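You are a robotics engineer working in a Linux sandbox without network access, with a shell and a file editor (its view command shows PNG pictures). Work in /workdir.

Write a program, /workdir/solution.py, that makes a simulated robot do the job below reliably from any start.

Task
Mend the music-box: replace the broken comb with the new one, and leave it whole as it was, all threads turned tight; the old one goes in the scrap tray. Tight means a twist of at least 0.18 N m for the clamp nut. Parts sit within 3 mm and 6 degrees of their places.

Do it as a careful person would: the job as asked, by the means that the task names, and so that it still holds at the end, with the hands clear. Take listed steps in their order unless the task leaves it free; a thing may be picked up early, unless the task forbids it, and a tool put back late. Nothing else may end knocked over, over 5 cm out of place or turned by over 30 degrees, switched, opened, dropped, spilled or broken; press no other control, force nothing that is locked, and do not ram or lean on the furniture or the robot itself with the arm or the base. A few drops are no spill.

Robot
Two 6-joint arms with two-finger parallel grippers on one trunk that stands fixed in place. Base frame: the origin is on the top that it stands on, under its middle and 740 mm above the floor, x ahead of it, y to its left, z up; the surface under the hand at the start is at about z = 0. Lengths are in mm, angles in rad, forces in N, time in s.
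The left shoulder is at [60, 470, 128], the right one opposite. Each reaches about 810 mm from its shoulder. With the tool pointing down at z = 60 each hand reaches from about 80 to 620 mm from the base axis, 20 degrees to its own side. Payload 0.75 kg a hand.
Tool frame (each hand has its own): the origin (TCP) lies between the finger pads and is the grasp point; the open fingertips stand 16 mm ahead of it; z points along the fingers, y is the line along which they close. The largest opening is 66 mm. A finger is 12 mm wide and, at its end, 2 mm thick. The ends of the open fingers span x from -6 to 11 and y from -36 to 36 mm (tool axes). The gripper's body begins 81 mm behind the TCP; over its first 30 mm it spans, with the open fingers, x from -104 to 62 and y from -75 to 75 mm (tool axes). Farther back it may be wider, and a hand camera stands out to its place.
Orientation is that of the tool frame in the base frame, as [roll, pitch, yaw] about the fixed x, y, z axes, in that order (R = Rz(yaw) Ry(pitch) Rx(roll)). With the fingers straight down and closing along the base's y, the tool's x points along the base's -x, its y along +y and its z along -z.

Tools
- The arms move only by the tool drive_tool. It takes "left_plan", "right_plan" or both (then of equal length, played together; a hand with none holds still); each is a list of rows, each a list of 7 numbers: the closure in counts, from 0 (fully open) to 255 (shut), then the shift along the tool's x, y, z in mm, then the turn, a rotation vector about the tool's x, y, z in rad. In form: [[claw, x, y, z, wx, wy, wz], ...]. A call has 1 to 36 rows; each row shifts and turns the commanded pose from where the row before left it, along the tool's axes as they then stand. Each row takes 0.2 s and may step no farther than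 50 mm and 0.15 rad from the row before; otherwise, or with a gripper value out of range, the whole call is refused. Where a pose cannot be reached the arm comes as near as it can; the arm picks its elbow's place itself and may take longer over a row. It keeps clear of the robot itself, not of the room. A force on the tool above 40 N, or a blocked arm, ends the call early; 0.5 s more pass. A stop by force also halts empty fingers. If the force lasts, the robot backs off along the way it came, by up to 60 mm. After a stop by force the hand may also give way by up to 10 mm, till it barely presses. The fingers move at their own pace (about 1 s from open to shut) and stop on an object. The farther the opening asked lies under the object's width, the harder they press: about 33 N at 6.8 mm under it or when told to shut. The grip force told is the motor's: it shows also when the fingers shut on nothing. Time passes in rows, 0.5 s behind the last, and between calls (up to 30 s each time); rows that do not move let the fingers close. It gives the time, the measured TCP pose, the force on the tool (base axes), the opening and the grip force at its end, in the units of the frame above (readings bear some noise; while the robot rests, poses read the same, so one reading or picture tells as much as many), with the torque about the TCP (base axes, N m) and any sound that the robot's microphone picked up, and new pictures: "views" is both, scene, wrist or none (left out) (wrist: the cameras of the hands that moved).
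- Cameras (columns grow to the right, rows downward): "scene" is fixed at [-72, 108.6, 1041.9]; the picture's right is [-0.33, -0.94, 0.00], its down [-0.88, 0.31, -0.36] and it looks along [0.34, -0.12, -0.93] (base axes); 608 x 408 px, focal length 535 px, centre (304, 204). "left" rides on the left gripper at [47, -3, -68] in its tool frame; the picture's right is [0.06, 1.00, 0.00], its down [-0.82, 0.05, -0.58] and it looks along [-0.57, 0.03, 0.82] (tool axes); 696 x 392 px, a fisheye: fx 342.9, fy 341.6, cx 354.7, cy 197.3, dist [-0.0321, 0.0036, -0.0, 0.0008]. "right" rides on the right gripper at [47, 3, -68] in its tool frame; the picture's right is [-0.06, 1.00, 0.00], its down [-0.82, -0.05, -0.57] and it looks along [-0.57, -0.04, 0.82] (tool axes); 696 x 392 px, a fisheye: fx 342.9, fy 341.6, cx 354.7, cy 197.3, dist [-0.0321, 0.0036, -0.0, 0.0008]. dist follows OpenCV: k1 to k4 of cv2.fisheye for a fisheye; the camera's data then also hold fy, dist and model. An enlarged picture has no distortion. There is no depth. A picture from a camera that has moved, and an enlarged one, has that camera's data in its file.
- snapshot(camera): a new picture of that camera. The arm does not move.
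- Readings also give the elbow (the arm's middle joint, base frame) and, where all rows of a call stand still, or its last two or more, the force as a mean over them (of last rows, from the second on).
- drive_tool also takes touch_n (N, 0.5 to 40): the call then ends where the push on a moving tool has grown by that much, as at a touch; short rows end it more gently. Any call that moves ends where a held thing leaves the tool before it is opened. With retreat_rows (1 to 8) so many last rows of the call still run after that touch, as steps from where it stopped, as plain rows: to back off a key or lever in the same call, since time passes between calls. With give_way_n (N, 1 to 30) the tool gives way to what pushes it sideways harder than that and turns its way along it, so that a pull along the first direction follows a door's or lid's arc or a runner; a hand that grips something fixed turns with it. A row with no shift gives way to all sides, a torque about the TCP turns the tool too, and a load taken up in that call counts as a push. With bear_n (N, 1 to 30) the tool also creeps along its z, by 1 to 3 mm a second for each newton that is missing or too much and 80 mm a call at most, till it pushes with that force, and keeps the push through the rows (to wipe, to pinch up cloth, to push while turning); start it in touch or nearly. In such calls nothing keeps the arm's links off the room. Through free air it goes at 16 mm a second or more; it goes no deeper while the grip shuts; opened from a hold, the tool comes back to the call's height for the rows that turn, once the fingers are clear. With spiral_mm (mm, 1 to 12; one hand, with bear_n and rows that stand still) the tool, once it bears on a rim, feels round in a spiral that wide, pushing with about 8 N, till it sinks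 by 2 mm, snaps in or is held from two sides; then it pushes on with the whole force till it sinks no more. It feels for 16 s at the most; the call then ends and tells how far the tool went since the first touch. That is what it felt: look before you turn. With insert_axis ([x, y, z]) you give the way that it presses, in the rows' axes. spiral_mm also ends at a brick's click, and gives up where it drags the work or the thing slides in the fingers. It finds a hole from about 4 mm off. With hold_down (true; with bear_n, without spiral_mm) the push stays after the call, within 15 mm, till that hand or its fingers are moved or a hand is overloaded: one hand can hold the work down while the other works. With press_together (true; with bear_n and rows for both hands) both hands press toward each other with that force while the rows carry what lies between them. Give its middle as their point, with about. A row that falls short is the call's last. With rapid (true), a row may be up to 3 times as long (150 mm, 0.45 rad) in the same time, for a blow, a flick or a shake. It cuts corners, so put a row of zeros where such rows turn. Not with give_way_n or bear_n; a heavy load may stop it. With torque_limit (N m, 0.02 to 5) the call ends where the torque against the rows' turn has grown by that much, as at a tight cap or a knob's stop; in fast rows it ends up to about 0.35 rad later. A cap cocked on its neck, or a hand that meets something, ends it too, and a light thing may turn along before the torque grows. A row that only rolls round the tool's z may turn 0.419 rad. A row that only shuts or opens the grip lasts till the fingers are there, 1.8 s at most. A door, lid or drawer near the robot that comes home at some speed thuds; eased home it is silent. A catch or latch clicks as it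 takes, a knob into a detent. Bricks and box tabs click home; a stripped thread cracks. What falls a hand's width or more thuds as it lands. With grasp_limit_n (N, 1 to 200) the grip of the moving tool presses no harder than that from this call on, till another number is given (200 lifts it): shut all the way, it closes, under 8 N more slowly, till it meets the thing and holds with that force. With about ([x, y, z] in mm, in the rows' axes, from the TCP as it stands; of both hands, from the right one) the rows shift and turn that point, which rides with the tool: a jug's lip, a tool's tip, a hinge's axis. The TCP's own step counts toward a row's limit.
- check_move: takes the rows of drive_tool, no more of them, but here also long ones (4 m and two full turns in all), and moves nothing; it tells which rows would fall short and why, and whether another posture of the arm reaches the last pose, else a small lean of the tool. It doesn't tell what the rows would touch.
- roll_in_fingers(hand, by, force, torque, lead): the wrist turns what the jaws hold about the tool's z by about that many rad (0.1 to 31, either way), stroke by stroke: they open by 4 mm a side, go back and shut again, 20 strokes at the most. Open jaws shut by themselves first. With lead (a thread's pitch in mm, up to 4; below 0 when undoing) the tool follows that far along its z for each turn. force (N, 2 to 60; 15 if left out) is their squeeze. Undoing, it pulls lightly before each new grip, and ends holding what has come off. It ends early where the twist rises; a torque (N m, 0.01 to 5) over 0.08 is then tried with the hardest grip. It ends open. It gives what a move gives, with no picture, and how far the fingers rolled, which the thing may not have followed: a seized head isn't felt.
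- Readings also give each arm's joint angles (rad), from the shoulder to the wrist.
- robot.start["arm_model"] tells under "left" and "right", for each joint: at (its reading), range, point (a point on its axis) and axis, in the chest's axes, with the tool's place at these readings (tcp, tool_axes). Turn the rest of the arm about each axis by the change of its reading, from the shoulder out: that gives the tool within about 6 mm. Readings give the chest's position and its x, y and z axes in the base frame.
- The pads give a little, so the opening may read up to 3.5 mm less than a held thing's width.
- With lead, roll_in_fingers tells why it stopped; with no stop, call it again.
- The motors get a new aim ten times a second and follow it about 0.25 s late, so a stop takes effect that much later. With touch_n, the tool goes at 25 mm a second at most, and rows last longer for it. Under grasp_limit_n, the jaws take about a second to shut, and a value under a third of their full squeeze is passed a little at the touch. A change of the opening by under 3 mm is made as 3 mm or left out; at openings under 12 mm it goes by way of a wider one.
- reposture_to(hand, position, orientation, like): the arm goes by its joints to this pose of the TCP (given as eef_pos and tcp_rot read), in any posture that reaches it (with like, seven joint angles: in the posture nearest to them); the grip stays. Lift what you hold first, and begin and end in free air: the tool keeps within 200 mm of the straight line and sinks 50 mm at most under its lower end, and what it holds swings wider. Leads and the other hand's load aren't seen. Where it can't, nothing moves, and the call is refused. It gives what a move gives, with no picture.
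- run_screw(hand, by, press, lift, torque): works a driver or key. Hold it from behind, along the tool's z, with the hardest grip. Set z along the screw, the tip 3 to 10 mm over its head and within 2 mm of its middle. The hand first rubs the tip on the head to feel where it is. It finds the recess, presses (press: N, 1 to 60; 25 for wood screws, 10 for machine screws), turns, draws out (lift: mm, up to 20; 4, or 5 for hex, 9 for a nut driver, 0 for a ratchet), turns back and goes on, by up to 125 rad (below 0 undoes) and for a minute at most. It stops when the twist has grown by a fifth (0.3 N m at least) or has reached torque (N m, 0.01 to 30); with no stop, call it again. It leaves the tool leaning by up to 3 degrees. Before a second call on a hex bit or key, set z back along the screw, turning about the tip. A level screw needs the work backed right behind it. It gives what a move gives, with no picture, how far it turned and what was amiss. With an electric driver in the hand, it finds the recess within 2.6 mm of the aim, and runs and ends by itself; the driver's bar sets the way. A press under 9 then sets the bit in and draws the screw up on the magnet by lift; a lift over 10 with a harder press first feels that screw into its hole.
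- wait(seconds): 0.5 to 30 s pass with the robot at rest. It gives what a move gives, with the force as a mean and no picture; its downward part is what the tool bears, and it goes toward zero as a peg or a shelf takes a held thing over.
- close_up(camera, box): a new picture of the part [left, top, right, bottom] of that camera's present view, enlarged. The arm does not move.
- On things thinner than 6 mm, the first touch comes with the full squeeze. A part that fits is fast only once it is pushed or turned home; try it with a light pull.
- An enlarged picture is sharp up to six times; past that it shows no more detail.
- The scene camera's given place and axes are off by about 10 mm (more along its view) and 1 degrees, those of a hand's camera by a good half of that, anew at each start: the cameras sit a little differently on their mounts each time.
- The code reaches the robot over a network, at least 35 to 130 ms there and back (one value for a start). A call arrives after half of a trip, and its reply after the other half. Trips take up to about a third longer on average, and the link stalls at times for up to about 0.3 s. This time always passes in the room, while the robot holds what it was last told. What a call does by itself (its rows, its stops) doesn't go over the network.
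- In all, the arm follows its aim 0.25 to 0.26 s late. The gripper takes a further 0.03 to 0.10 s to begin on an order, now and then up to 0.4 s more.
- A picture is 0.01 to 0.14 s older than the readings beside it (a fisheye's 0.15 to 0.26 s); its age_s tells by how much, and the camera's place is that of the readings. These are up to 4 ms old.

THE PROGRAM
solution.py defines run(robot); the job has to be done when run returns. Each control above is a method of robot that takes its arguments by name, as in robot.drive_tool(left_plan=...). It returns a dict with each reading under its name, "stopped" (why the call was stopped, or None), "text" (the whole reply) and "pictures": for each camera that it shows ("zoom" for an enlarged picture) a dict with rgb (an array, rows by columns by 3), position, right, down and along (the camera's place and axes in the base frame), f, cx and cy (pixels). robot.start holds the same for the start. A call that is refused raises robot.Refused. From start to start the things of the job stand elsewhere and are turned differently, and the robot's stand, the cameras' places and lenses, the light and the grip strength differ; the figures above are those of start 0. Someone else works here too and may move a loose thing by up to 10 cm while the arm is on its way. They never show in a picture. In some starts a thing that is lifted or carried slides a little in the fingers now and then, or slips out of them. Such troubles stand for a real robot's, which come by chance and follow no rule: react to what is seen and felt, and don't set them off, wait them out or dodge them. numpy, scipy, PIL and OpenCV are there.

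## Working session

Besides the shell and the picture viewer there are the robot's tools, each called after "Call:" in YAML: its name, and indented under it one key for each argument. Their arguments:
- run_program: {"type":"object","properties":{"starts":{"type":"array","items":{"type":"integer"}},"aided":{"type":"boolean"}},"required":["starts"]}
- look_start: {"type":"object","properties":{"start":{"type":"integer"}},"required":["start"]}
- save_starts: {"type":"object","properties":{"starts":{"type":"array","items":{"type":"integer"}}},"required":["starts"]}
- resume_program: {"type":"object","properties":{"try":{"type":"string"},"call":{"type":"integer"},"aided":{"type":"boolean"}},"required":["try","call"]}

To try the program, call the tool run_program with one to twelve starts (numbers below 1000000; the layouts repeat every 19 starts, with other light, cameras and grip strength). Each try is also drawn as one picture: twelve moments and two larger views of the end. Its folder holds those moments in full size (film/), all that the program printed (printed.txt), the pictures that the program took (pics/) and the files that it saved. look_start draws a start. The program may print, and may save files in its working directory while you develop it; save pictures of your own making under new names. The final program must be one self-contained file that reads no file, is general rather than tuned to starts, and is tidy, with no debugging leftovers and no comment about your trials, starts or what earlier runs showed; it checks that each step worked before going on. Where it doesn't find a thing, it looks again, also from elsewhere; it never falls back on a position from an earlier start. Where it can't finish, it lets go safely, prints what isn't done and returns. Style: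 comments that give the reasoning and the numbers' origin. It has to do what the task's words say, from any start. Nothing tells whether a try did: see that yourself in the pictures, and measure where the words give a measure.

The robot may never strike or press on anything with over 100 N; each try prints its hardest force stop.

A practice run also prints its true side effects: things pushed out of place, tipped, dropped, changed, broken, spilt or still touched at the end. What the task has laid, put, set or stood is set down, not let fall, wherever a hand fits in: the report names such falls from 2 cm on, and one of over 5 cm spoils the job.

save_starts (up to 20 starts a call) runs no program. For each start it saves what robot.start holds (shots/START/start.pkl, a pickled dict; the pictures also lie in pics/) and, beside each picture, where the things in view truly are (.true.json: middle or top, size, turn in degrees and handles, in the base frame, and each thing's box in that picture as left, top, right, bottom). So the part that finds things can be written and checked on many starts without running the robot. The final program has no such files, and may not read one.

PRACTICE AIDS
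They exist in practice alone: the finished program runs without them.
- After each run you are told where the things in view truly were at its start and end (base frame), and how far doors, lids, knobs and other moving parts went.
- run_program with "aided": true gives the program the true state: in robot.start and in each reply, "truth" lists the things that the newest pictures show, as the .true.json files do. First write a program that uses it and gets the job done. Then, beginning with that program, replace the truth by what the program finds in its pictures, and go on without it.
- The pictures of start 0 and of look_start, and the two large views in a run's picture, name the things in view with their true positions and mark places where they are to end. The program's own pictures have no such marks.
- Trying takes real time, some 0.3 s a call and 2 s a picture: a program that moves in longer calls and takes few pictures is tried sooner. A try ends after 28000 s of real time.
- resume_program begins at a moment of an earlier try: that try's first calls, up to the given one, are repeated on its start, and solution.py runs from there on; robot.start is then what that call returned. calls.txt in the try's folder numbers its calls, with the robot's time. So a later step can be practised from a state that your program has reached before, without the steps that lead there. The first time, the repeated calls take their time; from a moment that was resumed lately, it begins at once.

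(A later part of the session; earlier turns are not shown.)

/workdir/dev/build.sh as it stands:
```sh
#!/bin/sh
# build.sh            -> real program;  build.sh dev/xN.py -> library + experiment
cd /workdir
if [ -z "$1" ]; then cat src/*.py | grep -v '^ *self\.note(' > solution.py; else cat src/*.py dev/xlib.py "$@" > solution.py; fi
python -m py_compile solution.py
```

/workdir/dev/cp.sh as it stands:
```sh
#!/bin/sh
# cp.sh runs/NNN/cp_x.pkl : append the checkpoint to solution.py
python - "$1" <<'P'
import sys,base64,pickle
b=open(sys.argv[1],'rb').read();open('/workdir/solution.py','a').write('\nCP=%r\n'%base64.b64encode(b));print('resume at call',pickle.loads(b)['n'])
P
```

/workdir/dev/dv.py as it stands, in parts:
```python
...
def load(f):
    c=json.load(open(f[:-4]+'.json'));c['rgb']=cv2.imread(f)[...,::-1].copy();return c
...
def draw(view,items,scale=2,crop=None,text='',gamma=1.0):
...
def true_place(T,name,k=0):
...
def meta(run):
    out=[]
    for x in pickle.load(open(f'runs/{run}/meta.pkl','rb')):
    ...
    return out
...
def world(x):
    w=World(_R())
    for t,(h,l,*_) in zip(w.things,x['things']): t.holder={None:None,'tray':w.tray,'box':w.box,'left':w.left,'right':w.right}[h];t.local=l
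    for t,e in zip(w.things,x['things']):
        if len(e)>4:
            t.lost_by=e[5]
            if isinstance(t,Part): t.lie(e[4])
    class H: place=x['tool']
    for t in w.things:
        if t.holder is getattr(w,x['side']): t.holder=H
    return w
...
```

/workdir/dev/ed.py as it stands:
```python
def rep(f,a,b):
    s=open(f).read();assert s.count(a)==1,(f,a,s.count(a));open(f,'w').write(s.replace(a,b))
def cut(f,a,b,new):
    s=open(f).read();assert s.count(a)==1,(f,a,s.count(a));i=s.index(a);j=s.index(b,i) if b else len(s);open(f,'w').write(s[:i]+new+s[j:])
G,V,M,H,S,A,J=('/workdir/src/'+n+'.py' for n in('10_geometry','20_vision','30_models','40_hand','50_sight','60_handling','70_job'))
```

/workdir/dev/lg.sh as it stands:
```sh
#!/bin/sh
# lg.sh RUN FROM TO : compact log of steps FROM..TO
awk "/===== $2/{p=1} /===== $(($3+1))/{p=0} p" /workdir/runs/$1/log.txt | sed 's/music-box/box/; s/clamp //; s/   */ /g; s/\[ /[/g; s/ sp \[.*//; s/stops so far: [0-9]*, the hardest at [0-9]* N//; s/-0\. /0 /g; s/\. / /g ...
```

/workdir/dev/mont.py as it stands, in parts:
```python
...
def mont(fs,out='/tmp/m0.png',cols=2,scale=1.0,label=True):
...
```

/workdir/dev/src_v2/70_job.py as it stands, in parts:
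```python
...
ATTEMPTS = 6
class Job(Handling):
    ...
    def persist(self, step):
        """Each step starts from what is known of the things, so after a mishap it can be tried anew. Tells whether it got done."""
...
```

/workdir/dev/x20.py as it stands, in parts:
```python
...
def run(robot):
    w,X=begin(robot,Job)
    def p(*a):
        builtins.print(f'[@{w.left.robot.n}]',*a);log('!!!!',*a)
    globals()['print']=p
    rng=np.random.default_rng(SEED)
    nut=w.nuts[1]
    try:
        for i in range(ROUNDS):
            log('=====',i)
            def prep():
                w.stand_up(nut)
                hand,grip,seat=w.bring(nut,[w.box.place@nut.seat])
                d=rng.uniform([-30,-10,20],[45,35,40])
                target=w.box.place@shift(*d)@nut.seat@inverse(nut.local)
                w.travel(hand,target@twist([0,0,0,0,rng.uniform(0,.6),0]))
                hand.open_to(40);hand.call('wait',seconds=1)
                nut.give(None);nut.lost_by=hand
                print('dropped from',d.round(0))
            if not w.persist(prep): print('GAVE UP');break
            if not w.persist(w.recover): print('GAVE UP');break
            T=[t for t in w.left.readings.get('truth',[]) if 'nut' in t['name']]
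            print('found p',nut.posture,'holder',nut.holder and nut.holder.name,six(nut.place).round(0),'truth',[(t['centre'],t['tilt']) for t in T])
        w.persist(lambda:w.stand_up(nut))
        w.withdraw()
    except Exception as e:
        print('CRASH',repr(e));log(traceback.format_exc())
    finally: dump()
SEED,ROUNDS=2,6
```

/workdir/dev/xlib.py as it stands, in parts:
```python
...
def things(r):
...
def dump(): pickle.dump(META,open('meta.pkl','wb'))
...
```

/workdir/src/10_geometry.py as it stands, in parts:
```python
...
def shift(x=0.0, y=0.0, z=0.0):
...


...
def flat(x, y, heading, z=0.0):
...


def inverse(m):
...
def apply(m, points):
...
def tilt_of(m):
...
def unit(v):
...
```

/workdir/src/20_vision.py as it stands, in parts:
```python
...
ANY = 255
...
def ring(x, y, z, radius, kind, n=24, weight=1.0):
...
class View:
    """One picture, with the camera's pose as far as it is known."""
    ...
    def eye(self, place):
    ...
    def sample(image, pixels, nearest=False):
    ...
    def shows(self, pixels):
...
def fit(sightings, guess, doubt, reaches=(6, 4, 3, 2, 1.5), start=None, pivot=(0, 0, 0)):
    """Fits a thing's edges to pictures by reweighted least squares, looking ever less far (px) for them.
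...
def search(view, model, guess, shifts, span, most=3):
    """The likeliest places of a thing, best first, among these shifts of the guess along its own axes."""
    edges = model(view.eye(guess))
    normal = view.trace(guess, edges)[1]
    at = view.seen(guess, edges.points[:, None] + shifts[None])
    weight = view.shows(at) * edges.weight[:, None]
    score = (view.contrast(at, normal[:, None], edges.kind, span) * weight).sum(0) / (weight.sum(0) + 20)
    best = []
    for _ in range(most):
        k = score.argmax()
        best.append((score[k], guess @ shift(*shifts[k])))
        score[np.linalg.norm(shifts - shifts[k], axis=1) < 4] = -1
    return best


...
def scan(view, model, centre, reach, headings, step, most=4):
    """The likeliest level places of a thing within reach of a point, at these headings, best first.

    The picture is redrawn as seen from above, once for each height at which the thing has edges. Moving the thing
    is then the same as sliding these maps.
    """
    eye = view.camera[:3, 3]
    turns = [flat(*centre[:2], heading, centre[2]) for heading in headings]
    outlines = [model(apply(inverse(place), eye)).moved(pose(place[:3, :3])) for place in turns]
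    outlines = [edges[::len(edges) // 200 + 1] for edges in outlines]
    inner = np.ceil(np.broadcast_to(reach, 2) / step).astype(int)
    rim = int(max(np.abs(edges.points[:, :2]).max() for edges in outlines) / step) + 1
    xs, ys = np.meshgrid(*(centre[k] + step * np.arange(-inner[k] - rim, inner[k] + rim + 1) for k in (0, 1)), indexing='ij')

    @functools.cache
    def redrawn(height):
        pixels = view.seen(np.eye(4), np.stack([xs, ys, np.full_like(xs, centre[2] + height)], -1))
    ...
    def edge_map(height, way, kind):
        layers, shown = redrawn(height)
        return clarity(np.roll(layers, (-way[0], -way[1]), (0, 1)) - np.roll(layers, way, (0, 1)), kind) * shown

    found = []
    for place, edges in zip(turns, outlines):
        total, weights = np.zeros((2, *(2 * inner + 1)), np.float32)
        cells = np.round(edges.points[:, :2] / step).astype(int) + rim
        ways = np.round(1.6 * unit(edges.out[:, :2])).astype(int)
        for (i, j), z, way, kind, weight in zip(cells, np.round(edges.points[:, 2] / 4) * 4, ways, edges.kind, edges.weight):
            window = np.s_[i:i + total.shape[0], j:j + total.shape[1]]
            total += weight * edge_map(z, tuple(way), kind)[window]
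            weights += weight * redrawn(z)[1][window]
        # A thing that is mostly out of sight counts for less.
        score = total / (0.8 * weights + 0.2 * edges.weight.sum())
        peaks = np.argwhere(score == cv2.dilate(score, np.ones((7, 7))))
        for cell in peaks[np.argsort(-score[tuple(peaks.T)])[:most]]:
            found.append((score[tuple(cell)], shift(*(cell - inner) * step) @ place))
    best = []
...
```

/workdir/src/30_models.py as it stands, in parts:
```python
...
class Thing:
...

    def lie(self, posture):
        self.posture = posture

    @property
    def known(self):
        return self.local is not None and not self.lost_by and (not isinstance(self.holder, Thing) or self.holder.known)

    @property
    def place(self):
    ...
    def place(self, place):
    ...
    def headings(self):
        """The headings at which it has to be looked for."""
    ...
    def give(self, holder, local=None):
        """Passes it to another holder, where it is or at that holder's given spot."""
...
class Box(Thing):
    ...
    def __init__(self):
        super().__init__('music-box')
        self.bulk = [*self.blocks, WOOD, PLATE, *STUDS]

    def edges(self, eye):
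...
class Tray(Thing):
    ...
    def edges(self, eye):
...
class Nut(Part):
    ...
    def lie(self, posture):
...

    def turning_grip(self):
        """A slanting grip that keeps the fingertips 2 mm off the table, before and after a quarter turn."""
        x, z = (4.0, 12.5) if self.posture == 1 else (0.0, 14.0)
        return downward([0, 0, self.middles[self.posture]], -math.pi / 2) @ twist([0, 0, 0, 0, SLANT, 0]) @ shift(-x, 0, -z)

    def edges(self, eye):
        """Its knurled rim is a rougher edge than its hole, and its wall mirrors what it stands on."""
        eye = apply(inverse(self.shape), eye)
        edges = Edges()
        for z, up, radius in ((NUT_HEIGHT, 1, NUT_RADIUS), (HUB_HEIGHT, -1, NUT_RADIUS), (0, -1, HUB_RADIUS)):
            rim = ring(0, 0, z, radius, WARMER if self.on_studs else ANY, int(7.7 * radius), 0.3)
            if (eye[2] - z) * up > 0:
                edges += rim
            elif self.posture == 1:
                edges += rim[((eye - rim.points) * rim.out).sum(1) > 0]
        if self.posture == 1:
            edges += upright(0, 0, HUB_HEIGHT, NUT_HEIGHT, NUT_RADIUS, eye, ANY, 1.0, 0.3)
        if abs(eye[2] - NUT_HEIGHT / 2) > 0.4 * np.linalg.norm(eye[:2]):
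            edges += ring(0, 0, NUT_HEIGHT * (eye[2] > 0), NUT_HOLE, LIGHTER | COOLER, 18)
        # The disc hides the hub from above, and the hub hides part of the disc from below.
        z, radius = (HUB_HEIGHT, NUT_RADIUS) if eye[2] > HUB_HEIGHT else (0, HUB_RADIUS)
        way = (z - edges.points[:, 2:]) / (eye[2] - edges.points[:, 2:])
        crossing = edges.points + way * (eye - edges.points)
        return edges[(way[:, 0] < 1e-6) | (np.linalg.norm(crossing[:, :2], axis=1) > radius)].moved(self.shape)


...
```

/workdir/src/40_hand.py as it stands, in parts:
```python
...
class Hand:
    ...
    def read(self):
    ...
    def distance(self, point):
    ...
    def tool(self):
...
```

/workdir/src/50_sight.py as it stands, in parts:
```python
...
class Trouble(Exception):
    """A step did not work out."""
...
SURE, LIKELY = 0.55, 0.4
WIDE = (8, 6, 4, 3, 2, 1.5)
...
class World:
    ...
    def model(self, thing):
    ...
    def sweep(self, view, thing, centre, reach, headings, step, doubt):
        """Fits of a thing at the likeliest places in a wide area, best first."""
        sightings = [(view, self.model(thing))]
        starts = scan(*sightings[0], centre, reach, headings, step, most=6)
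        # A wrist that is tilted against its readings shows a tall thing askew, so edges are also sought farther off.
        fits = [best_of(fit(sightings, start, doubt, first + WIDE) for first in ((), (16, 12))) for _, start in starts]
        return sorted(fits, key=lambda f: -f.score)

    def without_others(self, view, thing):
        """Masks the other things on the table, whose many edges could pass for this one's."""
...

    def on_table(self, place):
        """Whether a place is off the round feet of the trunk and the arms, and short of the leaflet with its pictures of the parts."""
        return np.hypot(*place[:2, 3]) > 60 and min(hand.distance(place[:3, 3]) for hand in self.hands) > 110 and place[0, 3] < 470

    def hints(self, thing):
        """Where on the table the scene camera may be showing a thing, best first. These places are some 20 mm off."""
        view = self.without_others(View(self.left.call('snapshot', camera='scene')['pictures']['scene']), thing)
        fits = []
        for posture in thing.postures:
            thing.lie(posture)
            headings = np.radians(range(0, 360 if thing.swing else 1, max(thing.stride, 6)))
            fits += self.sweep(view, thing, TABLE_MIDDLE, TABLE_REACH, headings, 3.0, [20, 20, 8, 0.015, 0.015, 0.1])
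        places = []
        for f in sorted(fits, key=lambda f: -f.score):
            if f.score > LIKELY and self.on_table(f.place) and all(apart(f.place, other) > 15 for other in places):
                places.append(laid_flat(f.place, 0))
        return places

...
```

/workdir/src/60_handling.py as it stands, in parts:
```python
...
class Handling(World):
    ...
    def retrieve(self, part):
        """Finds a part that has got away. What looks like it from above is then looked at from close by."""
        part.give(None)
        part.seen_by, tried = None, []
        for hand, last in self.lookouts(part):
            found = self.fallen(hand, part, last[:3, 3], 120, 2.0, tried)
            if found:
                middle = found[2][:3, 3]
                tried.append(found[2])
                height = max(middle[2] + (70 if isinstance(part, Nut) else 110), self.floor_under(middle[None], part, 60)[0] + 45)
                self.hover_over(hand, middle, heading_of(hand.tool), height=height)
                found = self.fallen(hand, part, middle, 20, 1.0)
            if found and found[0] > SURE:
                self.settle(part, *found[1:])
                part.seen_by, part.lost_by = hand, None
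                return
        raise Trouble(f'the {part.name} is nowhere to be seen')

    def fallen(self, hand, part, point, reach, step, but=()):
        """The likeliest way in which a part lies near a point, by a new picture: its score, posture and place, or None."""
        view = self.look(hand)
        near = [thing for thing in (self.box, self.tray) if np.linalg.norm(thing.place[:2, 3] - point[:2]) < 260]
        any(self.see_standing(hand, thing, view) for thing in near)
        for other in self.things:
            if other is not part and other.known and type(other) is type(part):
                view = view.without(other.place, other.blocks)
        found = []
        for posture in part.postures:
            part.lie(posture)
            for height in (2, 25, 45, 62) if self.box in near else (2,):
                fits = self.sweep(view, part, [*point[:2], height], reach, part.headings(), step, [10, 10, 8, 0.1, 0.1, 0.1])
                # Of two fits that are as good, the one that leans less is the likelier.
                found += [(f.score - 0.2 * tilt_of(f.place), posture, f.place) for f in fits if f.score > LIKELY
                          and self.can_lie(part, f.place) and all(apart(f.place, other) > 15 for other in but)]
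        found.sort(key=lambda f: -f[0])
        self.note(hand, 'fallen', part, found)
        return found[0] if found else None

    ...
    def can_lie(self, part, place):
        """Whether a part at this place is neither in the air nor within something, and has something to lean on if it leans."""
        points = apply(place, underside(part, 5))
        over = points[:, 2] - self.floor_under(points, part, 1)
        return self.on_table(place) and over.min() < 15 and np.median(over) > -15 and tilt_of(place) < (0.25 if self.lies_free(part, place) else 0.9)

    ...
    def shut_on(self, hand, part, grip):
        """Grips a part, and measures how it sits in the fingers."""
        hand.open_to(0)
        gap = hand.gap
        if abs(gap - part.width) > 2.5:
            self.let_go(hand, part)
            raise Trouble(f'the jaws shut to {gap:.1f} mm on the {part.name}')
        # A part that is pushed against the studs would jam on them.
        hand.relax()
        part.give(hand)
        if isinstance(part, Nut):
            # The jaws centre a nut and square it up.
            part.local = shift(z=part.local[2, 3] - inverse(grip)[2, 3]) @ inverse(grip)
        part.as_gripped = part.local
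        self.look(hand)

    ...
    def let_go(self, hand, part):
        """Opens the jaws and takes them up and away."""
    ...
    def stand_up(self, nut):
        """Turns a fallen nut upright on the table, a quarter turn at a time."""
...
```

```bash
cd /workdir && python - <<'E'
exec(open('dev/ed.py').read())
rep(V,"""        ways = np.round(1.6 * unit(edges.out[:, :2])).astype(int)
        for (i, j), z, way, kind, weight in zip(cells, np.round(edges.points[:, 2] / 4) * 4, ways, edges.kind, edges.weight):
""","""        along, out = (v[:, :2] - v[:, 2:] * slope for v in (edges.along, edges.out))
        across = unit(along[:, ::-1] * [1, -1])
        ways = np.round(1.6 * across * np.sign((across * out).sum(1, keepdims=True))).astype(int)
        for (i, j), z, way, kind, weight in zip(cells, np.round(edges.points[:, 2] / rung) * rung, ways, edges.kind, edges.weight):
""")
rep(V,"""    eye = view.camera[:3, 3]
    turns =""","""    eye = view.camera[:3, 3]
    slope, rung = (eye - centre)[:2] / (eye - centre)[2], 1.4 * step
    turns =""")
rep(V,"""    edges = model(view.eye(guess))
    normal =""","""    edges = model(view.eye(guess))
    if not len(edges):
        return []
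    normal =""")
E
cat > dev/fb.py <<'E'
exec(open('dev/dv.py').read())
import time
from multiprocessing import Pool
cv2.setNumThreads(1)
D=pickle.load(open('dev/fb.pkl','rb'))
def prep(key):
    x=D[key];w=world(x);part=w.things[x['k']];v=View(x['pic'],x['camera']);v.clear=np.unpackbits(x['clear'])[:v.clear.size].reshape(v.clear.shape)
    return x,w,part,v
def one(key):
    x,w,part,v=prep(key);tool=x['tool'];t=x['true']
    seen=t is not None and v.shows(v.seen(np.eye(4),t[0]+np.array([[12,0,0],[-12,0,0],[0,12,0],[0,-12,0.]]))).all()
    close=tool[2,3]<165
    point=(tool@shift(-25))[:3,3]
    if seen and (close or np.linalg.norm(point[:2]-t[0][:2])>110): point=t[0]+[6,-5,0]
    R=[];w.look=lambda h:v;w.see_standing=lambda *a:True;w.note=lambda h,tag,p,f:R.extend(f);t0=time.time()
    part.give(None);w.fallen(None,part,point,*((20,1.) if close else (120,2.)))
    def right(f):
        if t is None: return False
        part.lie(f[1]);c=apply(f[2],[0,0,part.middles[f[1]] if f[1]==1 else 7]);d=c-t[0];s=unit(t[0]-v.camera[:3,3])
        return np.linalg.norm(d-s*(d@s))<(8 if w.box.place is not None and np.linalg.norm(t[0][:2]-w.box.place[:2,3])<200 else 25) and f[1]==round(t[1]/90)
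    ok=[f for f in R if right(f)];bad=[f for f in R if not right(f)]
    F=lambda f:f"{f[0]:.2f} p{f[1]} t{tilt_of(f[2])*57:2.0f}"
    return key,seen,close,ok[:1],bad[:1],f"{key[0][:3]}/{key[0][9:]} {key[1]:3} {'C' if close else 'O'} {('true%3d'%t[1]) if seen else '   -   '} | {F(ok[0]) if ok else '     --    '} | {F(bad[0])+' '+str(bad[0][2][:3,3].round()) if bad else ''}"
if __name__=='__main__':
    keys=[k for k in D if len(sys.argv)<2 or any(k[0].startswith(a) for a in sys.argv[1:])]
    t0=time.time();res=Pool(2).map(one,keys);pickle.dump(res,open('/tmp/fb_res.pkl','wb'))
    for key,seen,close,ok,bad,s in res:
        if seen and (not ok or bad and bad[0][0]>ok[0][0]-.08 or ok[0][0]<.6) or not seen and bad and bad[0][0]>.5: print(s)
    for c in (0,1):
        S_=[r for r in res if r[1] and r[2]==c]
        print('close' if c else 'over',len(S_),'best right',sum(bool(r[3]) and (not r[4] or r[3][0][0]>r[4][0][0]) for r in S_),'right',np.percentile([r[3][0][0] for r in S_ if r[3]],[0,25,50]),'wrong',np.percentile([r[4][0][0] for r in res if r[4] and r[2]==c],[50,75,100]))
    print(round(time.time()-t0),'s')
E
python dev/fb.py
```

```text
multiprocessing.pool.RemoteTraceback: 
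"""
Traceback (most recent call last):
  File "/workdir/dev/fb.py", line 16, in one
    part.give(None);w.fallen(None,part,point,*((20,1.) if close else (120,2.)))
                    ^^^^^^^^
AttributeError: 'World' object has no attribute 'fallen'
"""

The above exception was the direct cause of the following exception:

Traceback (most recent call last):
  File "/workdir/dev/fb.py", line 26, in <module>
    t0=time.time();res=Pool(2).map(one,keys);pickle.dump(res,open('/tmp/fb_res.pkl','wb'))
                       ~~~~~~~~~~~^^^^^^^^^^
AttributeError: 'World' object has no attribute 'fallen'
```

```bash
cd /workdir && sed -i 's/    w=World(_R())/    w=Job(_R())/' dev/dv.py && python dev/fb.py
```

```text
034/12  43 O    -    |      --     | 0.82 p2 t 1 [ 256. -295.   -3.]
034/12  45 O    -    |      --     | 0.76 p2 t 0 [ 256. -295.   -2.]
034/12  46 C    -    |      --     | 0.87 p2 t 1 [ 254. -293.   -3.]
034/12  61 O true  0 |      --     | 0.89 p0 t 4 [ 263. -314.   15.]
034/12  70 O true  0 |      --     | 0.90 p0 t 3 [ 262. -315.    5.]
034/12  78 O    -    |      --     | 0.59 p1 t 7 [ 195. -125.   52.]
034/12  79 C    -    |      --     | 0.63 p1 t 1 [ 196. -111.   59.]
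034/12  80 O    -    |      --     | 0.66 p1 t 8 [266.   9.  61.]
034/12  81 O    -    |      --     | 0.81 p1 t 1 [ 197. -116.   64.]
034/12  82 C    -    |      --     | 0.59 p1 t 6 [ 196. -120.   73.]
034/12  83 O    -    |      --     | 0.63 p1 t 7 [ 194. -108.   59.]
034/12  86 O    -    |      --     | 0.66 p1 t 1 [ 208. -138.   53.]
034/12  88 O    -    |      --     | 0.59 p1 t17 [ 211. -131.   56.]
034/12  89 C    -    |      --     | 0.50 p1 t 1 [ 202. -125.   61.]
034/12  90 O    -    |      --     | 0.63 p1 t10 [340.  20.   6.]
036/12   7 O true  0 | 0.69 p0 t 4 | 0.70 p1 t 6 [ 193. -108.   62.]
036/12  24 O true 90 | 0.53 p1 t 4 | 0.59 p0 t 9 [186. -87.  59.]
036/12  26 C true 90 | 0.84 p1 t 1 | 0.77 p1 t 2 [ 184. -116.   65.]
036/12  28 O    -    |      --     | 0.63 p1 t 3 [ 172. -432.    2.]
036/12  32 O true 90 | 0.39 p1 t 4 | 0.41 p0 t 2 [207. -88.  63.]
036/12  36 O    -    |      --     | 0.71 p1 t17 [383. 197.   8.]
036/12  37 O    -    |      --     | 0.63 p1 t12 [325. 188.   3.]
036/12  39 O    -    |      --     | 0.72 p1 t11 [403. 197.   6.]
036/12  40 O    -    |      --     | 0.70 p1 t 5 [304. 378.   3.]
036/12  41 O    -    |      --     | 0.57 p1 t 4 [387. 378.   5.]
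over 17 best right 12 right [0.39 0.71 0.82] wrong [0.63 0.7  0.9 ]
close 13 best right 13 right [0.7  0.81 0.83] wrong [0.53 0.62 0.87]
58 s
```

```bash
cd /workdir && cat > dev/fbv.py <<'E'
exec(open('dev/fb.py').read().split("if __name__")[0])
res=pickle.load(open('/tmp/fb_res.pkl','rb'));out=[]
def tile(key,f,col=''):
    x,w,part,v=prep(key);part.lie(f[1]);p=f[2];nut=isinstance(part,Nut)
    c=v.seen(p,np.array([[0,0,8.]]))[0];r=v.picture['f']*(24 if nut else 90)/np.linalg.norm(v.eye(p));s=110/r;c=np.clip(c,r,[696-r,392-r])
    part.give(None,p)
    return draw(v,[(lambda e:part.edges(e)[::2],p)],s,(c[0]-r,c[1]-r,c[0]+r,c[1]+r),f'{key[0][:3]} {key[1]} {col}{f[0]:.2f} p{f[1]}')[:218,:218]
n=int(sys.argv[1])
for r in sorted([r for r in res if r[4] and (r[1] or r[4][0][1]==1 or r[4][0][0]<.75) and not(r[1] and not r[3] and r[4][0][0]>.8)],key=lambda r:-r[4][0][0])[:n]: out.append(tile(r[0],r[4][0],'X'))
for r in sorted([r for r in res if r[3]],key=lambda r:r[3][0][0])[:int(sys.argv[2])]: out.append(tile(r[0],r[3][0]))
mont(out,cols=6)
E
python dev/fbv.py 12 6
```

```text
(no output)
```

View /tmp/m0.png

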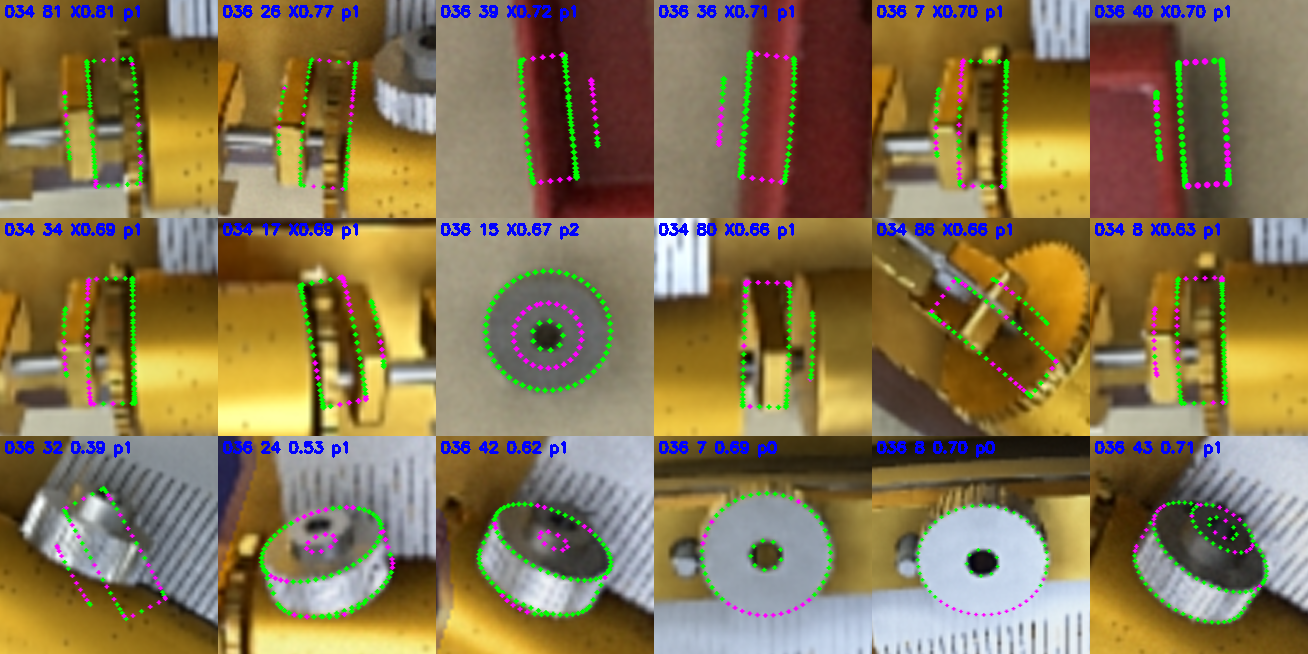

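```bash
cd /workdir && cat > /tmp/t.py <<'E'
exec(open('dev/fb.py').read().split("if __name__")[0])
res=pickle.load(open('/tmp/fb_res.pkl','rb'))
def warm(key,f):
    x,w,part,v=prep(key);part.lie(f[1])
    pts=apply(part.shape,np.concatenate([ring(0,0,z,r,0).points for z in (7,12) for r in (6,10)]))
    a=v.sample(v.layers,v.seen(f[2],pts))[:,2]
    return np.percentile(a,[25,50]).round(1),round(float(np.median(v.layers[...,2][v.clear>0])),1)
print('true',*[f"{warm(r[0],r[3][0])[0]}p{r[3][0][1]}".replace(' ',',') for r in res if r[3]])
print('false',*[f"{warm(r[0],r[4][0])[0]}{r[4][0][0]:.2f}".replace(' ',',') for r in res if r[4] and r[4][0][0]>.55])
# nuts on studs and table colour over many starts
for run in sorted(glob.glob('runs/02[79]_*/meta.pkl')):
    M=meta(run.split('/')[1]);o=[]
    for x in M:
        for k,p,s in x['fits']:
            if k>4 and s>.6:
                v=x['view'];pts=np.concatenate([ring(0,0,z,r,0).points for z in (7,12) for r in (6,10)])
                o.append(np.percentile(v.sample(v.layers,v.seen(p,pts))[:,2],25))
    if o: print(run.split('/')[1],np.percentile(o,[0,50,100]).round(1),end=';')
E
python /tmp/t.py
```

```text
bash:  9409 Killed                     python /tmp/t.py
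```

```bash
cd /workdir && sed -i "s|M=meta(run.split('/')\[1\]);o=\[\]|M=pickle.load(open(run,'rb'));o=[]|; s|v=x\['view'\];pts|v=View(x['pic'],x['camera']);pts|" /tmp/t.py && python /tmp/t.py | sed 's/,,*/,/g; s/\[,/[/g'
```

```text
true [-0.2,-0.2]p0 [-0.4,-0.4]p0 [-0.1,-0.,]p0 [-0.,0.]p0 [-0.7,-0.6]p0 [-0.6,-0.5]p0 [-0.7,-0.6]p2 [-0.8,-0.7]p2 [-0.5,-0.2]p1 [-0.2,0.1]p1 [-0.1,-0.1]p0 [-0.7,-0.7]p0 [-0.6,-0.5]p0 [-0.7,-0.7]p0 [0.1,0.1]p0 [0.,0.1]p0 [-0.2,0.2]p1 [-0.1,0.3]p1 [-0.2,0.3]p1 [-0.2,0.3]p1 [-0.2,0.3]p1 [-0.1,0.1]p1 [-0.1,0.1]p1 [-0.4,-0.2]p1 [-0.1,0.1]p1 [-0.1,0.3]p1 [-0.2,0.2]p1 [-0.2,0.1]p1
false [3.4,3.6]0.63 [2.5,4.,]0.69 [3.6,4.3]0.69 [-0.8,-0.7]0.56 [-0.3,-0.3]0.82 [-0.3,-0.2]0.76 [-0.6,-0.5]0.87 [-0.2,-0.2]0.89 [-0.5,-0.5]0.90 [1.8,3.,]0.59 [2.2,3.1]0.63 [2.6,3.3]0.66 [2.6,3.3]0.81 [2.9,3.,]0.59 [3.8,4.5]0.63 [3.2,4.9]0.66 [1.2,3.3]0.59 [1.5,1.6]0.63 [4.4,4.9]0.70 [0.1,0.1]0.67 [3.7,4.5]0.62 [3.8,4.1]0.62 [-0.1,0.3]0.59 [3.3,3.7]0.77 [0.4,0.5]0.63 [3.1,3.6]0.71 [3.7,3.8]0.63 [3.9,4.3]0.72 [1.2,1.3]0.70 [1.1,1.4]0.57
027_start0 [-0.5 -0.4 -0. ];027_start1 [-0.2 -0.2  0.3];027_start13 [-0.3 -0.1  0.3];027_start15 [-0.2 -0.2  0. ];027_start17 [-0.1 -0.   0.3];027_start2 [-0.4 -0.3  0. ];027_start3 [0.3 0.4 0.7];027_start4 [0.  0.4 0.5];027_start5 [0.4 0.5 0.5];027_start6 [0.  0.2 0.3];029_start1 [-0.2 -0.2  0.3];029_start10 [0.1 0.2 0.2];029_start11 [-0.5 -0.3  0. ];029_start12 [-0.9 -0.6 -0.1];029_start17 [-0.1 -0.   0.3];029_start5 [0.3 0.4 0.5];029_start6 [-0.   0.2  0.3];029_start7 [-0.9 -0.6 -0.3];029_start9 [-0.5 -0.5  0.1];
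```

```bash
cd /workdir && python - <<'E'
exec(open('dev/ed.py').read())
rep(M,"NUT_RADIUS, eye, ANY, 1.0, 0.3)","NUT_RADIUS, eye, ANY, 1.0)")
rep(M,"""    def turning_grip(self):""","""    def has_its_colour(self, view, place):
        \"\"\"On the picture's scale of warmth, steel reads under 0.7, and brass and the tray read from 1.2 to 5.\"\"\"
        within = np.concatenate([ring(0, 0, z, radius, ANY).points for z in (7, 12) for radius in (6, 10)])
        return np.percentile(view.sample(view.layers, view.seen(place @ self.shape, within))[:, 2], 25) < 1

    def turning_grip(self):""")
rep(M,"""    def lie(self, posture):
        self.posture = posture

""","""    def lie(self, posture):
        self.posture = posture

    def has_its_colour(self, view, place):
        \"\"\"A large thing is known well enough by its edges.\"\"\"
        return True

""")
rep(S,"""        return sorted(fits, key=lambda f: -f.score)

    def without_others""","""        return sorted(fits, key=lambda f: -f.score)

    def without_others""")
rep(S,"if f.score > LIKELY and self.on_table(f.place) and all(","if self.may_be(view, thing, f) and all(")
cut(S,"    def on_table(self, place):","    def hints",'''    def may_be(self, view, thing, fitted):
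        """The round feet of the trunk and the arms could pass for a nut, and so could the pictures on the leaflet beyond x = 470."""
        at = fitted.place[:3, 3]
        return (fitted.score > LIKELY and thing.has_its_colour(view, fitted.place)
                and np.hypot(*at[:2]) > 60 and min(hand.distance(at) for hand in self.hands) > 110 and at[0] < 470)

''')
rep(A,"for f in fits if f.score > LIKELY\n","for f in fits if self.may_be(view, part, f)\n")
rep(A,"return self.on_table(place) and over.min()","return over.min()")
E
sed -i 's/F=lambda f:f"{f\[0\]:.2f} p{f\[1\]} t{tilt_of(f\[2\])\*57:2.0f}"/F=lambda f:f"{f[0]:.2f} p{f[1]} t{tilt_of(f[2])*57:2.0f} h{heading_of(f[2])*57.3:.0f}"/; s/or ok\[0\]\[0\]<.6)/or ok[0][0]<.6 or ok[0][1]==1)/' dev/fb.py; python dev/fb.py
```

```text
034/12  43 O    -    |      --     | 0.82 p2 t 1 h-142 [ 256. -295.   -3.]
034/12  45 O    -    |      --     | 0.76 p2 t 0 h-142 [ 256. -295.   -2.]
034/12  46 C    -    |      --     | 0.87 p2 t 1 h-142 [ 254. -293.   -3.]
034/12  52 O true 90 | 0.82 p1 t 1 h-162 | 0.39 p2 t 3 h-162 [ 257. -295.   -2.]
034/12  53 C true 90 | 0.78 p1 t 3 h-162 | 0.39 p0 t12 h-162 [ 250. -288.   13.]
034/12  61 O true  0 |      --     | 0.89 p0 t 4 h-163 [ 263. -314.   15.]
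034/12  70 O true  0 |      --     | 0.90 p0 t 3 h-122 [ 262. -315.    5.]
036/12  22 O true 90 | 0.78 p1 t 0 h-116 | 0.60 p0 t 2 h-122 [188. -91.  55.]
036/12  23 C true 90 | 0.80 p1 t 2 h-118 | 0.46 p0 t 7 h-122 [190. -93.  56.]
036/12  24 O true 90 | 0.58 p1 t 4 h66 | 0.59 p0 t 9 h-122 [186. -87.  59.]
036/12  25 O true 90 | 0.86 p1 t 1 h-115 | 0.46 p0 t 3 h-122 [185. -89.  42.]
036/12  26 C true 90 | 0.82 p1 t 2 h-116 | 0.53 p0 t 0 h-122 [186. -92.  63.]
036/12  27 O true 90 | 0.77 p1 t 1 h-118 | 0.54 p0 t 3 h-122 [174. -83.  64.]
036/12  28 O    -    |      --     | 0.52 p1 t 2 h95 [ 163. -430.    3.]
036/12  30 O true 90 | 0.82 p1 t 6 h66 | 0.43 p2 t 4 h-122 [ 194. -106.   69.]
036/12  32 O true 90 |      --     | 0.41 p0 t 2 h-122 [207. -88.  63.]
036/12  34 O true 90 | 0.56 p1 t 0 h97 | 0.55 p1 t 2 h107 [ 198. -110.   57.]
036/12  36 O    -    |      --     | 0.50 p1 t 6 h160 [346.  51.  21.]
036/12  42 O true 90 | 0.64 p1 t 0 h65 | 0.49 p0 t 5 h-123 [185. -89.  60.]
036/12  43 C true 90 | 0.70 p1 t 1 h-117 | 0.52 p0 t 8 h-123 [179. -88.  58.]
036/12  45 C true 90 | 0.81 p1 t 1 h-117 | 0.48 p0 t 3 h-122 [186. -91.  46.]
over 17 best right 13 right [0.56 0.71 0.82] wrong [0.52 0.63 0.9 ]
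close 13 best right 13 right [0.7  0.8  0.82] wrong [0.48 0.52 0.87]
59 s
```

```bash
cd /workdir && python - <<'E'
exec(open('dev/ed.py').read())
rep(A,"""                fits = self.sweep(view, part, [*point[:2], height], reach, part.headings(), step, [10, 10, 8, 0.1, 0.1, 0.1])
""","""                fits = self.sweep(view, part, np.r_[point[:2], height], reach, part.headings(), step, doubt)
                if posture == 1:
                    # Seen edge on, a nut's two sides are easily mixed up.
                    fits += [fit([(view, self.model(part))], f.place @ flat(0, 0, math.pi), doubt, WIDE) for f in fits[:2]]
""")
rep(A,"        found = []\n        for posture","        found, doubt = [], [10, 10, 8, 0.1, 0.1, 0.1]\n        for posture")
rep(A,"if found and found[0] > SURE:","if found and found[0] > SURE + 0.05:")
rep(A,"""            self.let_go(hand, part)
            raise Trouble(f'the jaws shut""","""            self.let_go(hand, part)
            part.lost_by = None if part.on_studs else hand
            raise Trouble(f'the jaws shut""")
E
sh dev/build.sh dev/x20.py && sh dev/cp.sh runs/029_start12/cp_7.pkl
```

```text
resume at call 383
```

Call:
resume_program:
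  try: "029_start12"
  call: 383
  aided: true

```text
start 12: the program ran to its end; ended at 2219 s after 931 calls; force stops 0; side effects: mbox nut on the floor; picture: runs/037_start12/film.png
truly, at the start (base frame, mm): musical box middle [213.0, -53.0, 40.0], turned -124.0 degrees; new comb middle [338.0, -339.0, 5.0], turned -47.0 degrees; clamp bar middle [183.0, -33.0, 56.0], turned -124.0 degrees; clamp nut middle [206.0, 2.0, 67.0], turned -124.0 degrees; clamp nut middle [159.0, -68.0, 67.0], turned -124.0 degrees; broken comb middle [200.0, -45.0, 47.0], turned -124.0 degrees; scrap tray inside top [354.0, 283.0, 4.0], turned -86.0 degrees; scrap tray middle [354.0, 283.0, 13.0], turned -86.0 degrees; leaflet middle [616.0, 15.0, 133.0], turned -97.0 degrees
truly, at the end (base frame, mm): musical box middle [210.0, -42.0, 40.0], turned -123.0 degrees; new comb middle [198.0, -34.0, 47.0], turned -123.0 degrees; clamp bar middle [179.0, -22.0, 56.0], turned -123.0 degrees; clamp nut middle [232.0, 57.0, 33.0], turned -101.0 degrees; broken comb middle [364.0, 278.0, 9.0], turned -85.0 degrees; scrap tray inside top [354.0, 283.0, 4.0], turned -86.0 degrees; scrap tray middle [354.0, 283.0, 13.0], turned -86.0 degrees
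[@411] dropped from [-10.   3.  36.]
[@478] Trouble: the right nut is nowhere to be seen.
[@546] Trouble: the right nut is nowhere to be seen.
[@602] Trouble: the right nut is nowhere to be seen.
[@664] Trouble: the right nut is nowhere to be seen.
[@720] Trouble: the right nut is nowhere to be seen.
[@779] Trouble: the right nut is nowhere to be seen.
[@838] Trouble: the right nut is nowhere to be seen.
[@894] Trouble: the right nut is nowhere to be seen.
[@894] GAVE UP
[@910] Trouble: the right nut is not where it was.
[@965] Trouble: the right nut is nowhere to be seen.
[@1023] Trouble: the right nut is nowhere to be seen.
[@1084] Trouble: the right nut is nowhere to be seen.
[@1139] Trouble: the right nut is nowhere to be seen.
[@1200] Trouble: the right nut is nowhere to be seen.
[@1258] Trouble: the right nut is nowhere to be seen.
[@1313] Trouble: the right nut is nowhere to be seen.
```

```bash
cd /workdir && sh dev/lg.sh 037_start12 0 0 | grep -E 'fallen|!!|held' | cut -c1-150 | head -12; grep -c . runs/037_start12/log.txt; python dev/fb_make.py 037_start12 >/dev/null; python - <<'E'
import pickle
D=pickle.load(open('/workdir/dev/fb.pkl','rb'))
ks=[k for k in D if k[0].startswith('037')]
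for k in ks[14:]: del D[k]
pickle.dump(D,open('/workdir/dev/fb.pkl','wb'));print(len(D))
E
rm runs/037_start12/meta.pkl; du -sh runs; df -h /workdir | tail -1
```

```text
 #4 t=604 held r right nut 0.91 n=118 [0.2 0.2 -0.2 0.4 0.6 0 ] gap 23.5
 #5 t=608 held r right nut 0.91 n=118 [0.2 0.2 -0.2 0.5 0.6 0 ] gap 23.5
 #6 t=613 held r right nut 0.89 n=116 [0.4 0.2 -0.4 0.5 0.7 0 ] gap 23.5
!!!! dropped from [-10 3 36.]
 #7 fallen r right nut
 #8 fallen r right nut
 #9 fallen r right nut | 0.43 p1 [234 -140 7.] h10 t13 | 0.39 p1 [225 -149 8.] h71 t24
 #10 fallen r right nut
 #11 fallen r right nut | 0.45 p1 [196 -91 54.] h171 t4 | 0.38 p2 [187 -95 59.] h-121 t6
 #12 fallen r right nut
 #13 fallen r right nut
 #14 fallen r right nut
812
74
5.9G	runs
/dev/vda        252G  7.6G   74G  10% /
```

```bash
cd /workdir && python - <<'E'
exec(open('dev/ed.py').read())
f='dev/x20.py'
rep(f,"d=rng.uniform([-30,-10,20],[45,35,40])","d=rng.uniform([-10,0,14],[54,25,24])")
rep(f,"        w.persist(lambda:w.stand_up(nut))\n","        else: w.persist(lambda:w.stand_up(nut))\n")
rep(f,"SEED,ROUNDS=2,6","SEED,ROUNDS,ATTEMPTS=3,6,3")
rep(f,"rng.uniform(0,.6)","rng.uniform(.2,.7)")
E
sh dev/build.sh dev/x20.py && sh dev/cp.sh runs/029_start12/cp_7.pkl
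```

```text
resume at call 383
```

Call:
resume_program:
  try: "029_start12"
  call: 383
  aided: true

```text
start 12: the program ran to its end; ended at 968 s after 222 calls; force stops 0; side effects: mbox nut on the floor; picture: runs/038_start12/film.png
truly, at the start (base frame, mm): musical box middle [213.0, -53.0, 40.0], turned -124.0 degrees; new comb middle [338.0, -339.0, 5.0], turned -47.0 degrees; clamp bar middle [183.0, -33.0, 56.0], turned -124.0 degrees; clamp nut middle [206.0, 2.0, 67.0], turned -124.0 degrees; clamp nut middle [159.0, -68.0, 67.0], turned -124.0 degrees; broken comb middle [200.0, -45.0, 47.0], turned -124.0 degrees; scrap tray inside top [354.0, 283.0, 4.0], turned -86.0 degrees; scrap tray middle [354.0, 283.0, 13.0], turned -86.0 degrees; leaflet middle [616.0, 15.0, 133.0], turned -97.0 degrees
truly, at the end (base frame, mm): musical box middle [210.0, -42.0, 40.0], turned -123.0 degrees; new comb middle [198.0, -34.0, 47.0], turned -123.0 degrees; clamp bar middle [179.0, -22.0, 56.0], turned -123.0 degrees; clamp nut middle [232.0, 57.0, 33.0], turned -101.0 degrees; clamp nut middle [-229.0, -151.0, -733.0], turned 124.0 degrees; broken comb middle [364.0, 278.0, 9.0], turned -85.0 degrees; scrap tray inside top [354.0, 283.0, 4.0], turned -86.0 degrees; scrap tray middle [354.0, 283.0, 13.0], turned -86.0 degrees
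[@411] dropped from [-5.  6. 22.]
[@474] Trouble: the right nut is nowhere to be seen.
[@536] Trouble: the right nut is nowhere to be seen.
[@604] Trouble: the right nut is nowhere to be seen.
[@604] GAVE UP
```

```bash
cd /workdir && rm -f runs/038_start12/meta.pkl; for r in runs/02[79]_start*; do grep -B7 -m1 'slipped' $r/log.txt | sed 's/music-box/box/; s/clamp //; s/   */ /g; s/\[ /[/g; s/ sp \[.*//' | cut -c1-210 | sed "1i == $r"; done
```

```text
== runs/027_start1
 #61 t=530 see l new comb 0.74 n=71 d [-1. 1. -0.2 -0. 0. -0.2] tcp [-63.8 -22.9 17. ]
 nestle new comb [1.15 -1.94 0.08 0.74 0.29 0.38] F [-2.4 21.7 -0.8] T [-0.32 -0.15 0.05] z 17.0
 #62 t=534 held l new comb 0.75 n=76 [1.2 -0.3 0.4 -0.1 0. -0.1] gap 24.5
 #63 t=539 held l new comb 0.75 n=76 [1.3 -0.3 0.3 -0.3 -0. -0.1] gap 24.5
 [332 drive_tool] stopped in row 21 (left hand): the force on the tool passed its limit at 40 N (the readings are from after the stop); CP is now the measured one
!!!! Trouble: the left arm was stopped on its way.
 [333 drive_tool] stopped in row 4 (left hand): the held thing left the tool; CP is now the measured one
!!!! Trouble: the new comb has slipped out of the left hand.
== runs/027_start17
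 #50 t=465 see r new comb 0.86 n=86 d [0.2 -0.2 -0.1 -0.1 0. -0.3] tcp [-67.9 -20.5 20. ]
 nestle new comb [5.3 0.49 -2.81 0.1 -0.02 0.54] F [0.7 -0.2 5.8] T [-0.19 0.23 -0.07] z 20.0
 #51 t=468 see r new comb 0.80 n=81 d [-2. -0.7 -0.8 -0. -0.2 1.2] tcp [-62. -20.1 16.6]
 nestle new comb [-0.71 0.93 0.39 0.09 -0.29 -1.22] F [-4.5 -4.8 2.6] T [-0.19 0.18 0.01] z 16.6
 #52 t=470 held r new comb 0.81 n=78 [-0.5 -0.3 0.5 1.2 -0.5 -2.1] gap 24.8
 #53 t=474 held r new comb 0.70 n=68 [-0.4 -0.1 0.5 1. -0.6 -1.8] gap 24.4
 [290 drive_tool] stopped in row 9 (right hand): the held thing left the tool; CP is now the measured one
!!!! Trouble: the new comb has slipped out of the right hand.
== runs/027_start2
 nestle broken comb [5. 0.51 -3.43 -0.38 0.14 0.02] F [1.6 -1. 5. ] T [0.21 0.19 0.04] z 62.6
 #34 t=371 see l box 0.71 n=174 d [0.1 -0. 0. -0.1 0.2 0. ] tcp [-61.4 -36.1 59.7]
 #34 t=371 part l broken comb 0.78 n=68 [-0. -0.5 0.3 -1.6 0.7 -0.5]
 nestle broken comb [-1.44 -0.07 -0.81 0.2 0.07 -0.94] F [-4. 13.1 4.5] T [-0.26 -0.12 0.15] z 59.7
 #35 t=374 held l broken comb 0.71 n=81 [-0.4 -0.2 -0.6 0.2 -0.3 -1.8] gap 25.0
 #36 t=378 held l broken comb 0.63 n=72 [0.7 0.7 -2.8 2.8 1.7 -0.5] gap 25.0
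 [234 drive_tool] stopped in row 5 (left hand): the held thing left the tool; CP is now the measured one
!!!! Trouble: the broken comb has slipped out of the left hand.
== runs/029_start10
 #26 t=370 part l bar 0.80 n=84 [0.3 0.1 -1.7 -0.7 -0.8 -0.4]
 #27 t=374 see l box 0.74 n=276 d [0.3 0.2 0.2 -0.1 0.3 0.2] tcp [-25.2 -35.1 83.9]
 #27 t=374 part l bar 0.79 n=83 [0.3 0.1 -1.1 -1.2 -0.6 -0.4]
 down bar [-0.44 0.81 -0.88 0.15 0.09 0.03] F [0.7 -1.1 3.4] T [0.34 0.12 -0.02] z 70.9
 #28 t=379 held l bar 0.75 n=89 [-1. -0. 0.2 -0.1 -0.6 0.1] gap 21.5
 #29 t=383 held l bar 0.59 n=73 [-0.9 -0.6 -0.7 -2.2 0.3 -0.2] gap 21.5
 [249 drive_tool] stopped in row 6 (left hand): the held thing left the tool; CP is now the measured one
!!!! Trouble: the bar has slipped out of the left hand.
== runs/029_start11
 #93 t=772 see l box 0.76 n=208 d [0.1 0.2 0.2 0. 0. -0. ] tcp [-96.2 -35.6 61.2]
 #93 t=772 part l left nut 0.69 n=49 [-54.1 1.7 -33.8 0. 0. -0.3]
 down left nut [1.36 -0.74 -0.53 0.11 -0.21 0.08] F [-0.8 0. 4.2] T [0.21 0.11 0.01] z 47.2
 #94 t=778 held l left nut 0.63 n=45 [0.3 -0.1 2.2 -0.1 0. -0. ] gap 24.1
 #95 t=782 held l left nut 0.63 n=45 [0.3 -0. 2.1 -0. 0. -0. ] gap 24.1
 #96 t=788 held l left nut 0.68 n=48 [0.7 0.1 1.7 0.1 -0. -0. ] gap 24.1
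 [532 drive_tool] stopped in row 5 (left hand): the held thing left the tool; CP is now the measured one
!!!! Trouble: the left nut has slipped out of the left hand.
== runs/029_start6
 nestle broken comb [-2.33 0.23 -3.55 0.28 -0.32 -1.19] F [4. -14.7 5.3] T [0.24 0.19 0.13] z 62.5
 #43 t=424 see l box 0.68 n=156 d [0.3 -0. -0.1 0.1 -0.1 -0. ] tcp [-61. -34.8 60.7]
 #43 t=424 part l broken comb 0.70 n=45 [0. 0. 2.8 -0.9 -0.7 -0.7]
 nestle broken comb [-2.12 0.19 0.5 -1.25 0.48 -0.63] F [1.9 -4.3 14. ] T [0.29 0.04 0.2 ] z 60.7
 #44 t=427 held l broken comb 0.73 n=69 [0.7 -0.1 -0.4 -1. -0.2 -0.7] gap 24.5
 #45 t=432 held l broken comb 0.69 n=70 [0.7 0.1 -0.5 -0. -0.7 -0.7] gap 24.5
 [281 drive_tool] stopped in row 8 (left hand): the held thing left the tool; CP is now the measured one
!!!! Trouble: the broken comb has slipped out of the left hand.
== runs/029_start7
 #54 t=466 held r new comb 0.85 n=95 [-0.9 0.1 -0.3 -0.4 -2.4 1.3] gap 24.9
 #54 t=466 see r box 0.78 n=84 d [-0.1 -0.2 0.5 0.3 -0.1 -0.1] tcp [62.5 -36.4 85.3]
 holes new comb [0.89 -0.52 24.98 0.88 -0.3 25.83] F [2.2 6. -2.2] T [-0.36 0.06 0.03] z 85.3
 #55 t=470 held r new comb 0.50 n=60 [1.7 -0.2 -3.2 -0.9 -3.6 0.9] gap 24.9
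 #55 t=470 see r box 0.76 n=85 d [-0.1 0.1 0. 0.1 -0. 0.1] tcp [62.5 -36.3 89.8]
 holes new comb [-1.32 0.01 25.28 -1.34 -0.24 27.05] F [1.2 7.4 -1.2] T [-0.46 0.08 0.02] z 89.8
 [322 drive_tool] stopped in row 4 (right hand): the held thing left the tool; CP is now the measured one
!!!! Trouble: the new comb has slipped out of the right hand.
== runs/029_start9
 regrip right nut [4.28 3.43 -3.42] F [-0.6 0.5 -3.1] T [-0.17 0.19 -0.06] z 89.8
 stroke right nut [4.6 6.58 24. ] F [0.4 0.3 -4.4] T [0.32 -0.25 0.05] z 91.1
 pull box [0.3] F [2. 3.9 -5. ] T [0.41 -0.17 -0.03] z 91.4
 pull box [2.4] F [-1.5 -2.4 -6.8] T [0.23 -0.16 0. ] z 93.5
 pull box [3.2] F [0.3 -0.1 -6.2] T [0.23 -0.14 0.07] z 94.3
 pull box [5.] F [1.7 1. -6.7] T [0.26 -0.23 0.03] z 96.1
 [178 drive_tool] stopped in row 10 (right hand): the held thing left the tool; CP is now the measured one
!!!! Trouble: the right nut has slipped out of the right hand.
```

```bash
cd /workdir && cat > /tmp/t.py <<'E'
exec(open('dev/dv.py').read())
out=[]
for run,i,name in(('027_start17',54,'new comb'),('027_start2',37,'broken comb'),('029_start10',30,'clamp bar'),('029_start6',46,'broken comb'),('029_start7',56,'new comb'),('027_start1',64,'new comb')):
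    M=pickle.load(open(f'runs/{run}/meta.pkl','rb'));x=M[i];T={t['name']:[t] for y in M[:i+1] for t in y['truth']}
    b=true_place(T,'musical box');t=T[name][0];print(run,name,apply(inverse(b),t['centre']).round(),'yaw',t['yaw']-T['musical box'][0]['yaw'],'tilt',t['tilt'])
    out.append(draw(View(x['pic'],x['camera']),[],.66,None,run))
mont(out,cols=3)
E
python /tmp/t.py
```

```text
027_start17 new comb [270. -13.   5.] yaw 87.0 tilt 0
027_start2 broken comb [ -1. -14.  47.] yaw 0.0 tilt 0
029_start10 clamp bar [ -0. -36.  56.] yaw 0.0 tilt 0
029_start6 broken comb [  0. -14.  47.] yaw 0.0 tilt 0
029_start7 new comb [-3. -9. 63.] yaw 7.0 tilt 12
027_start1 new comb [159.  37.  16.] yaw 90.0 tilt 19
```

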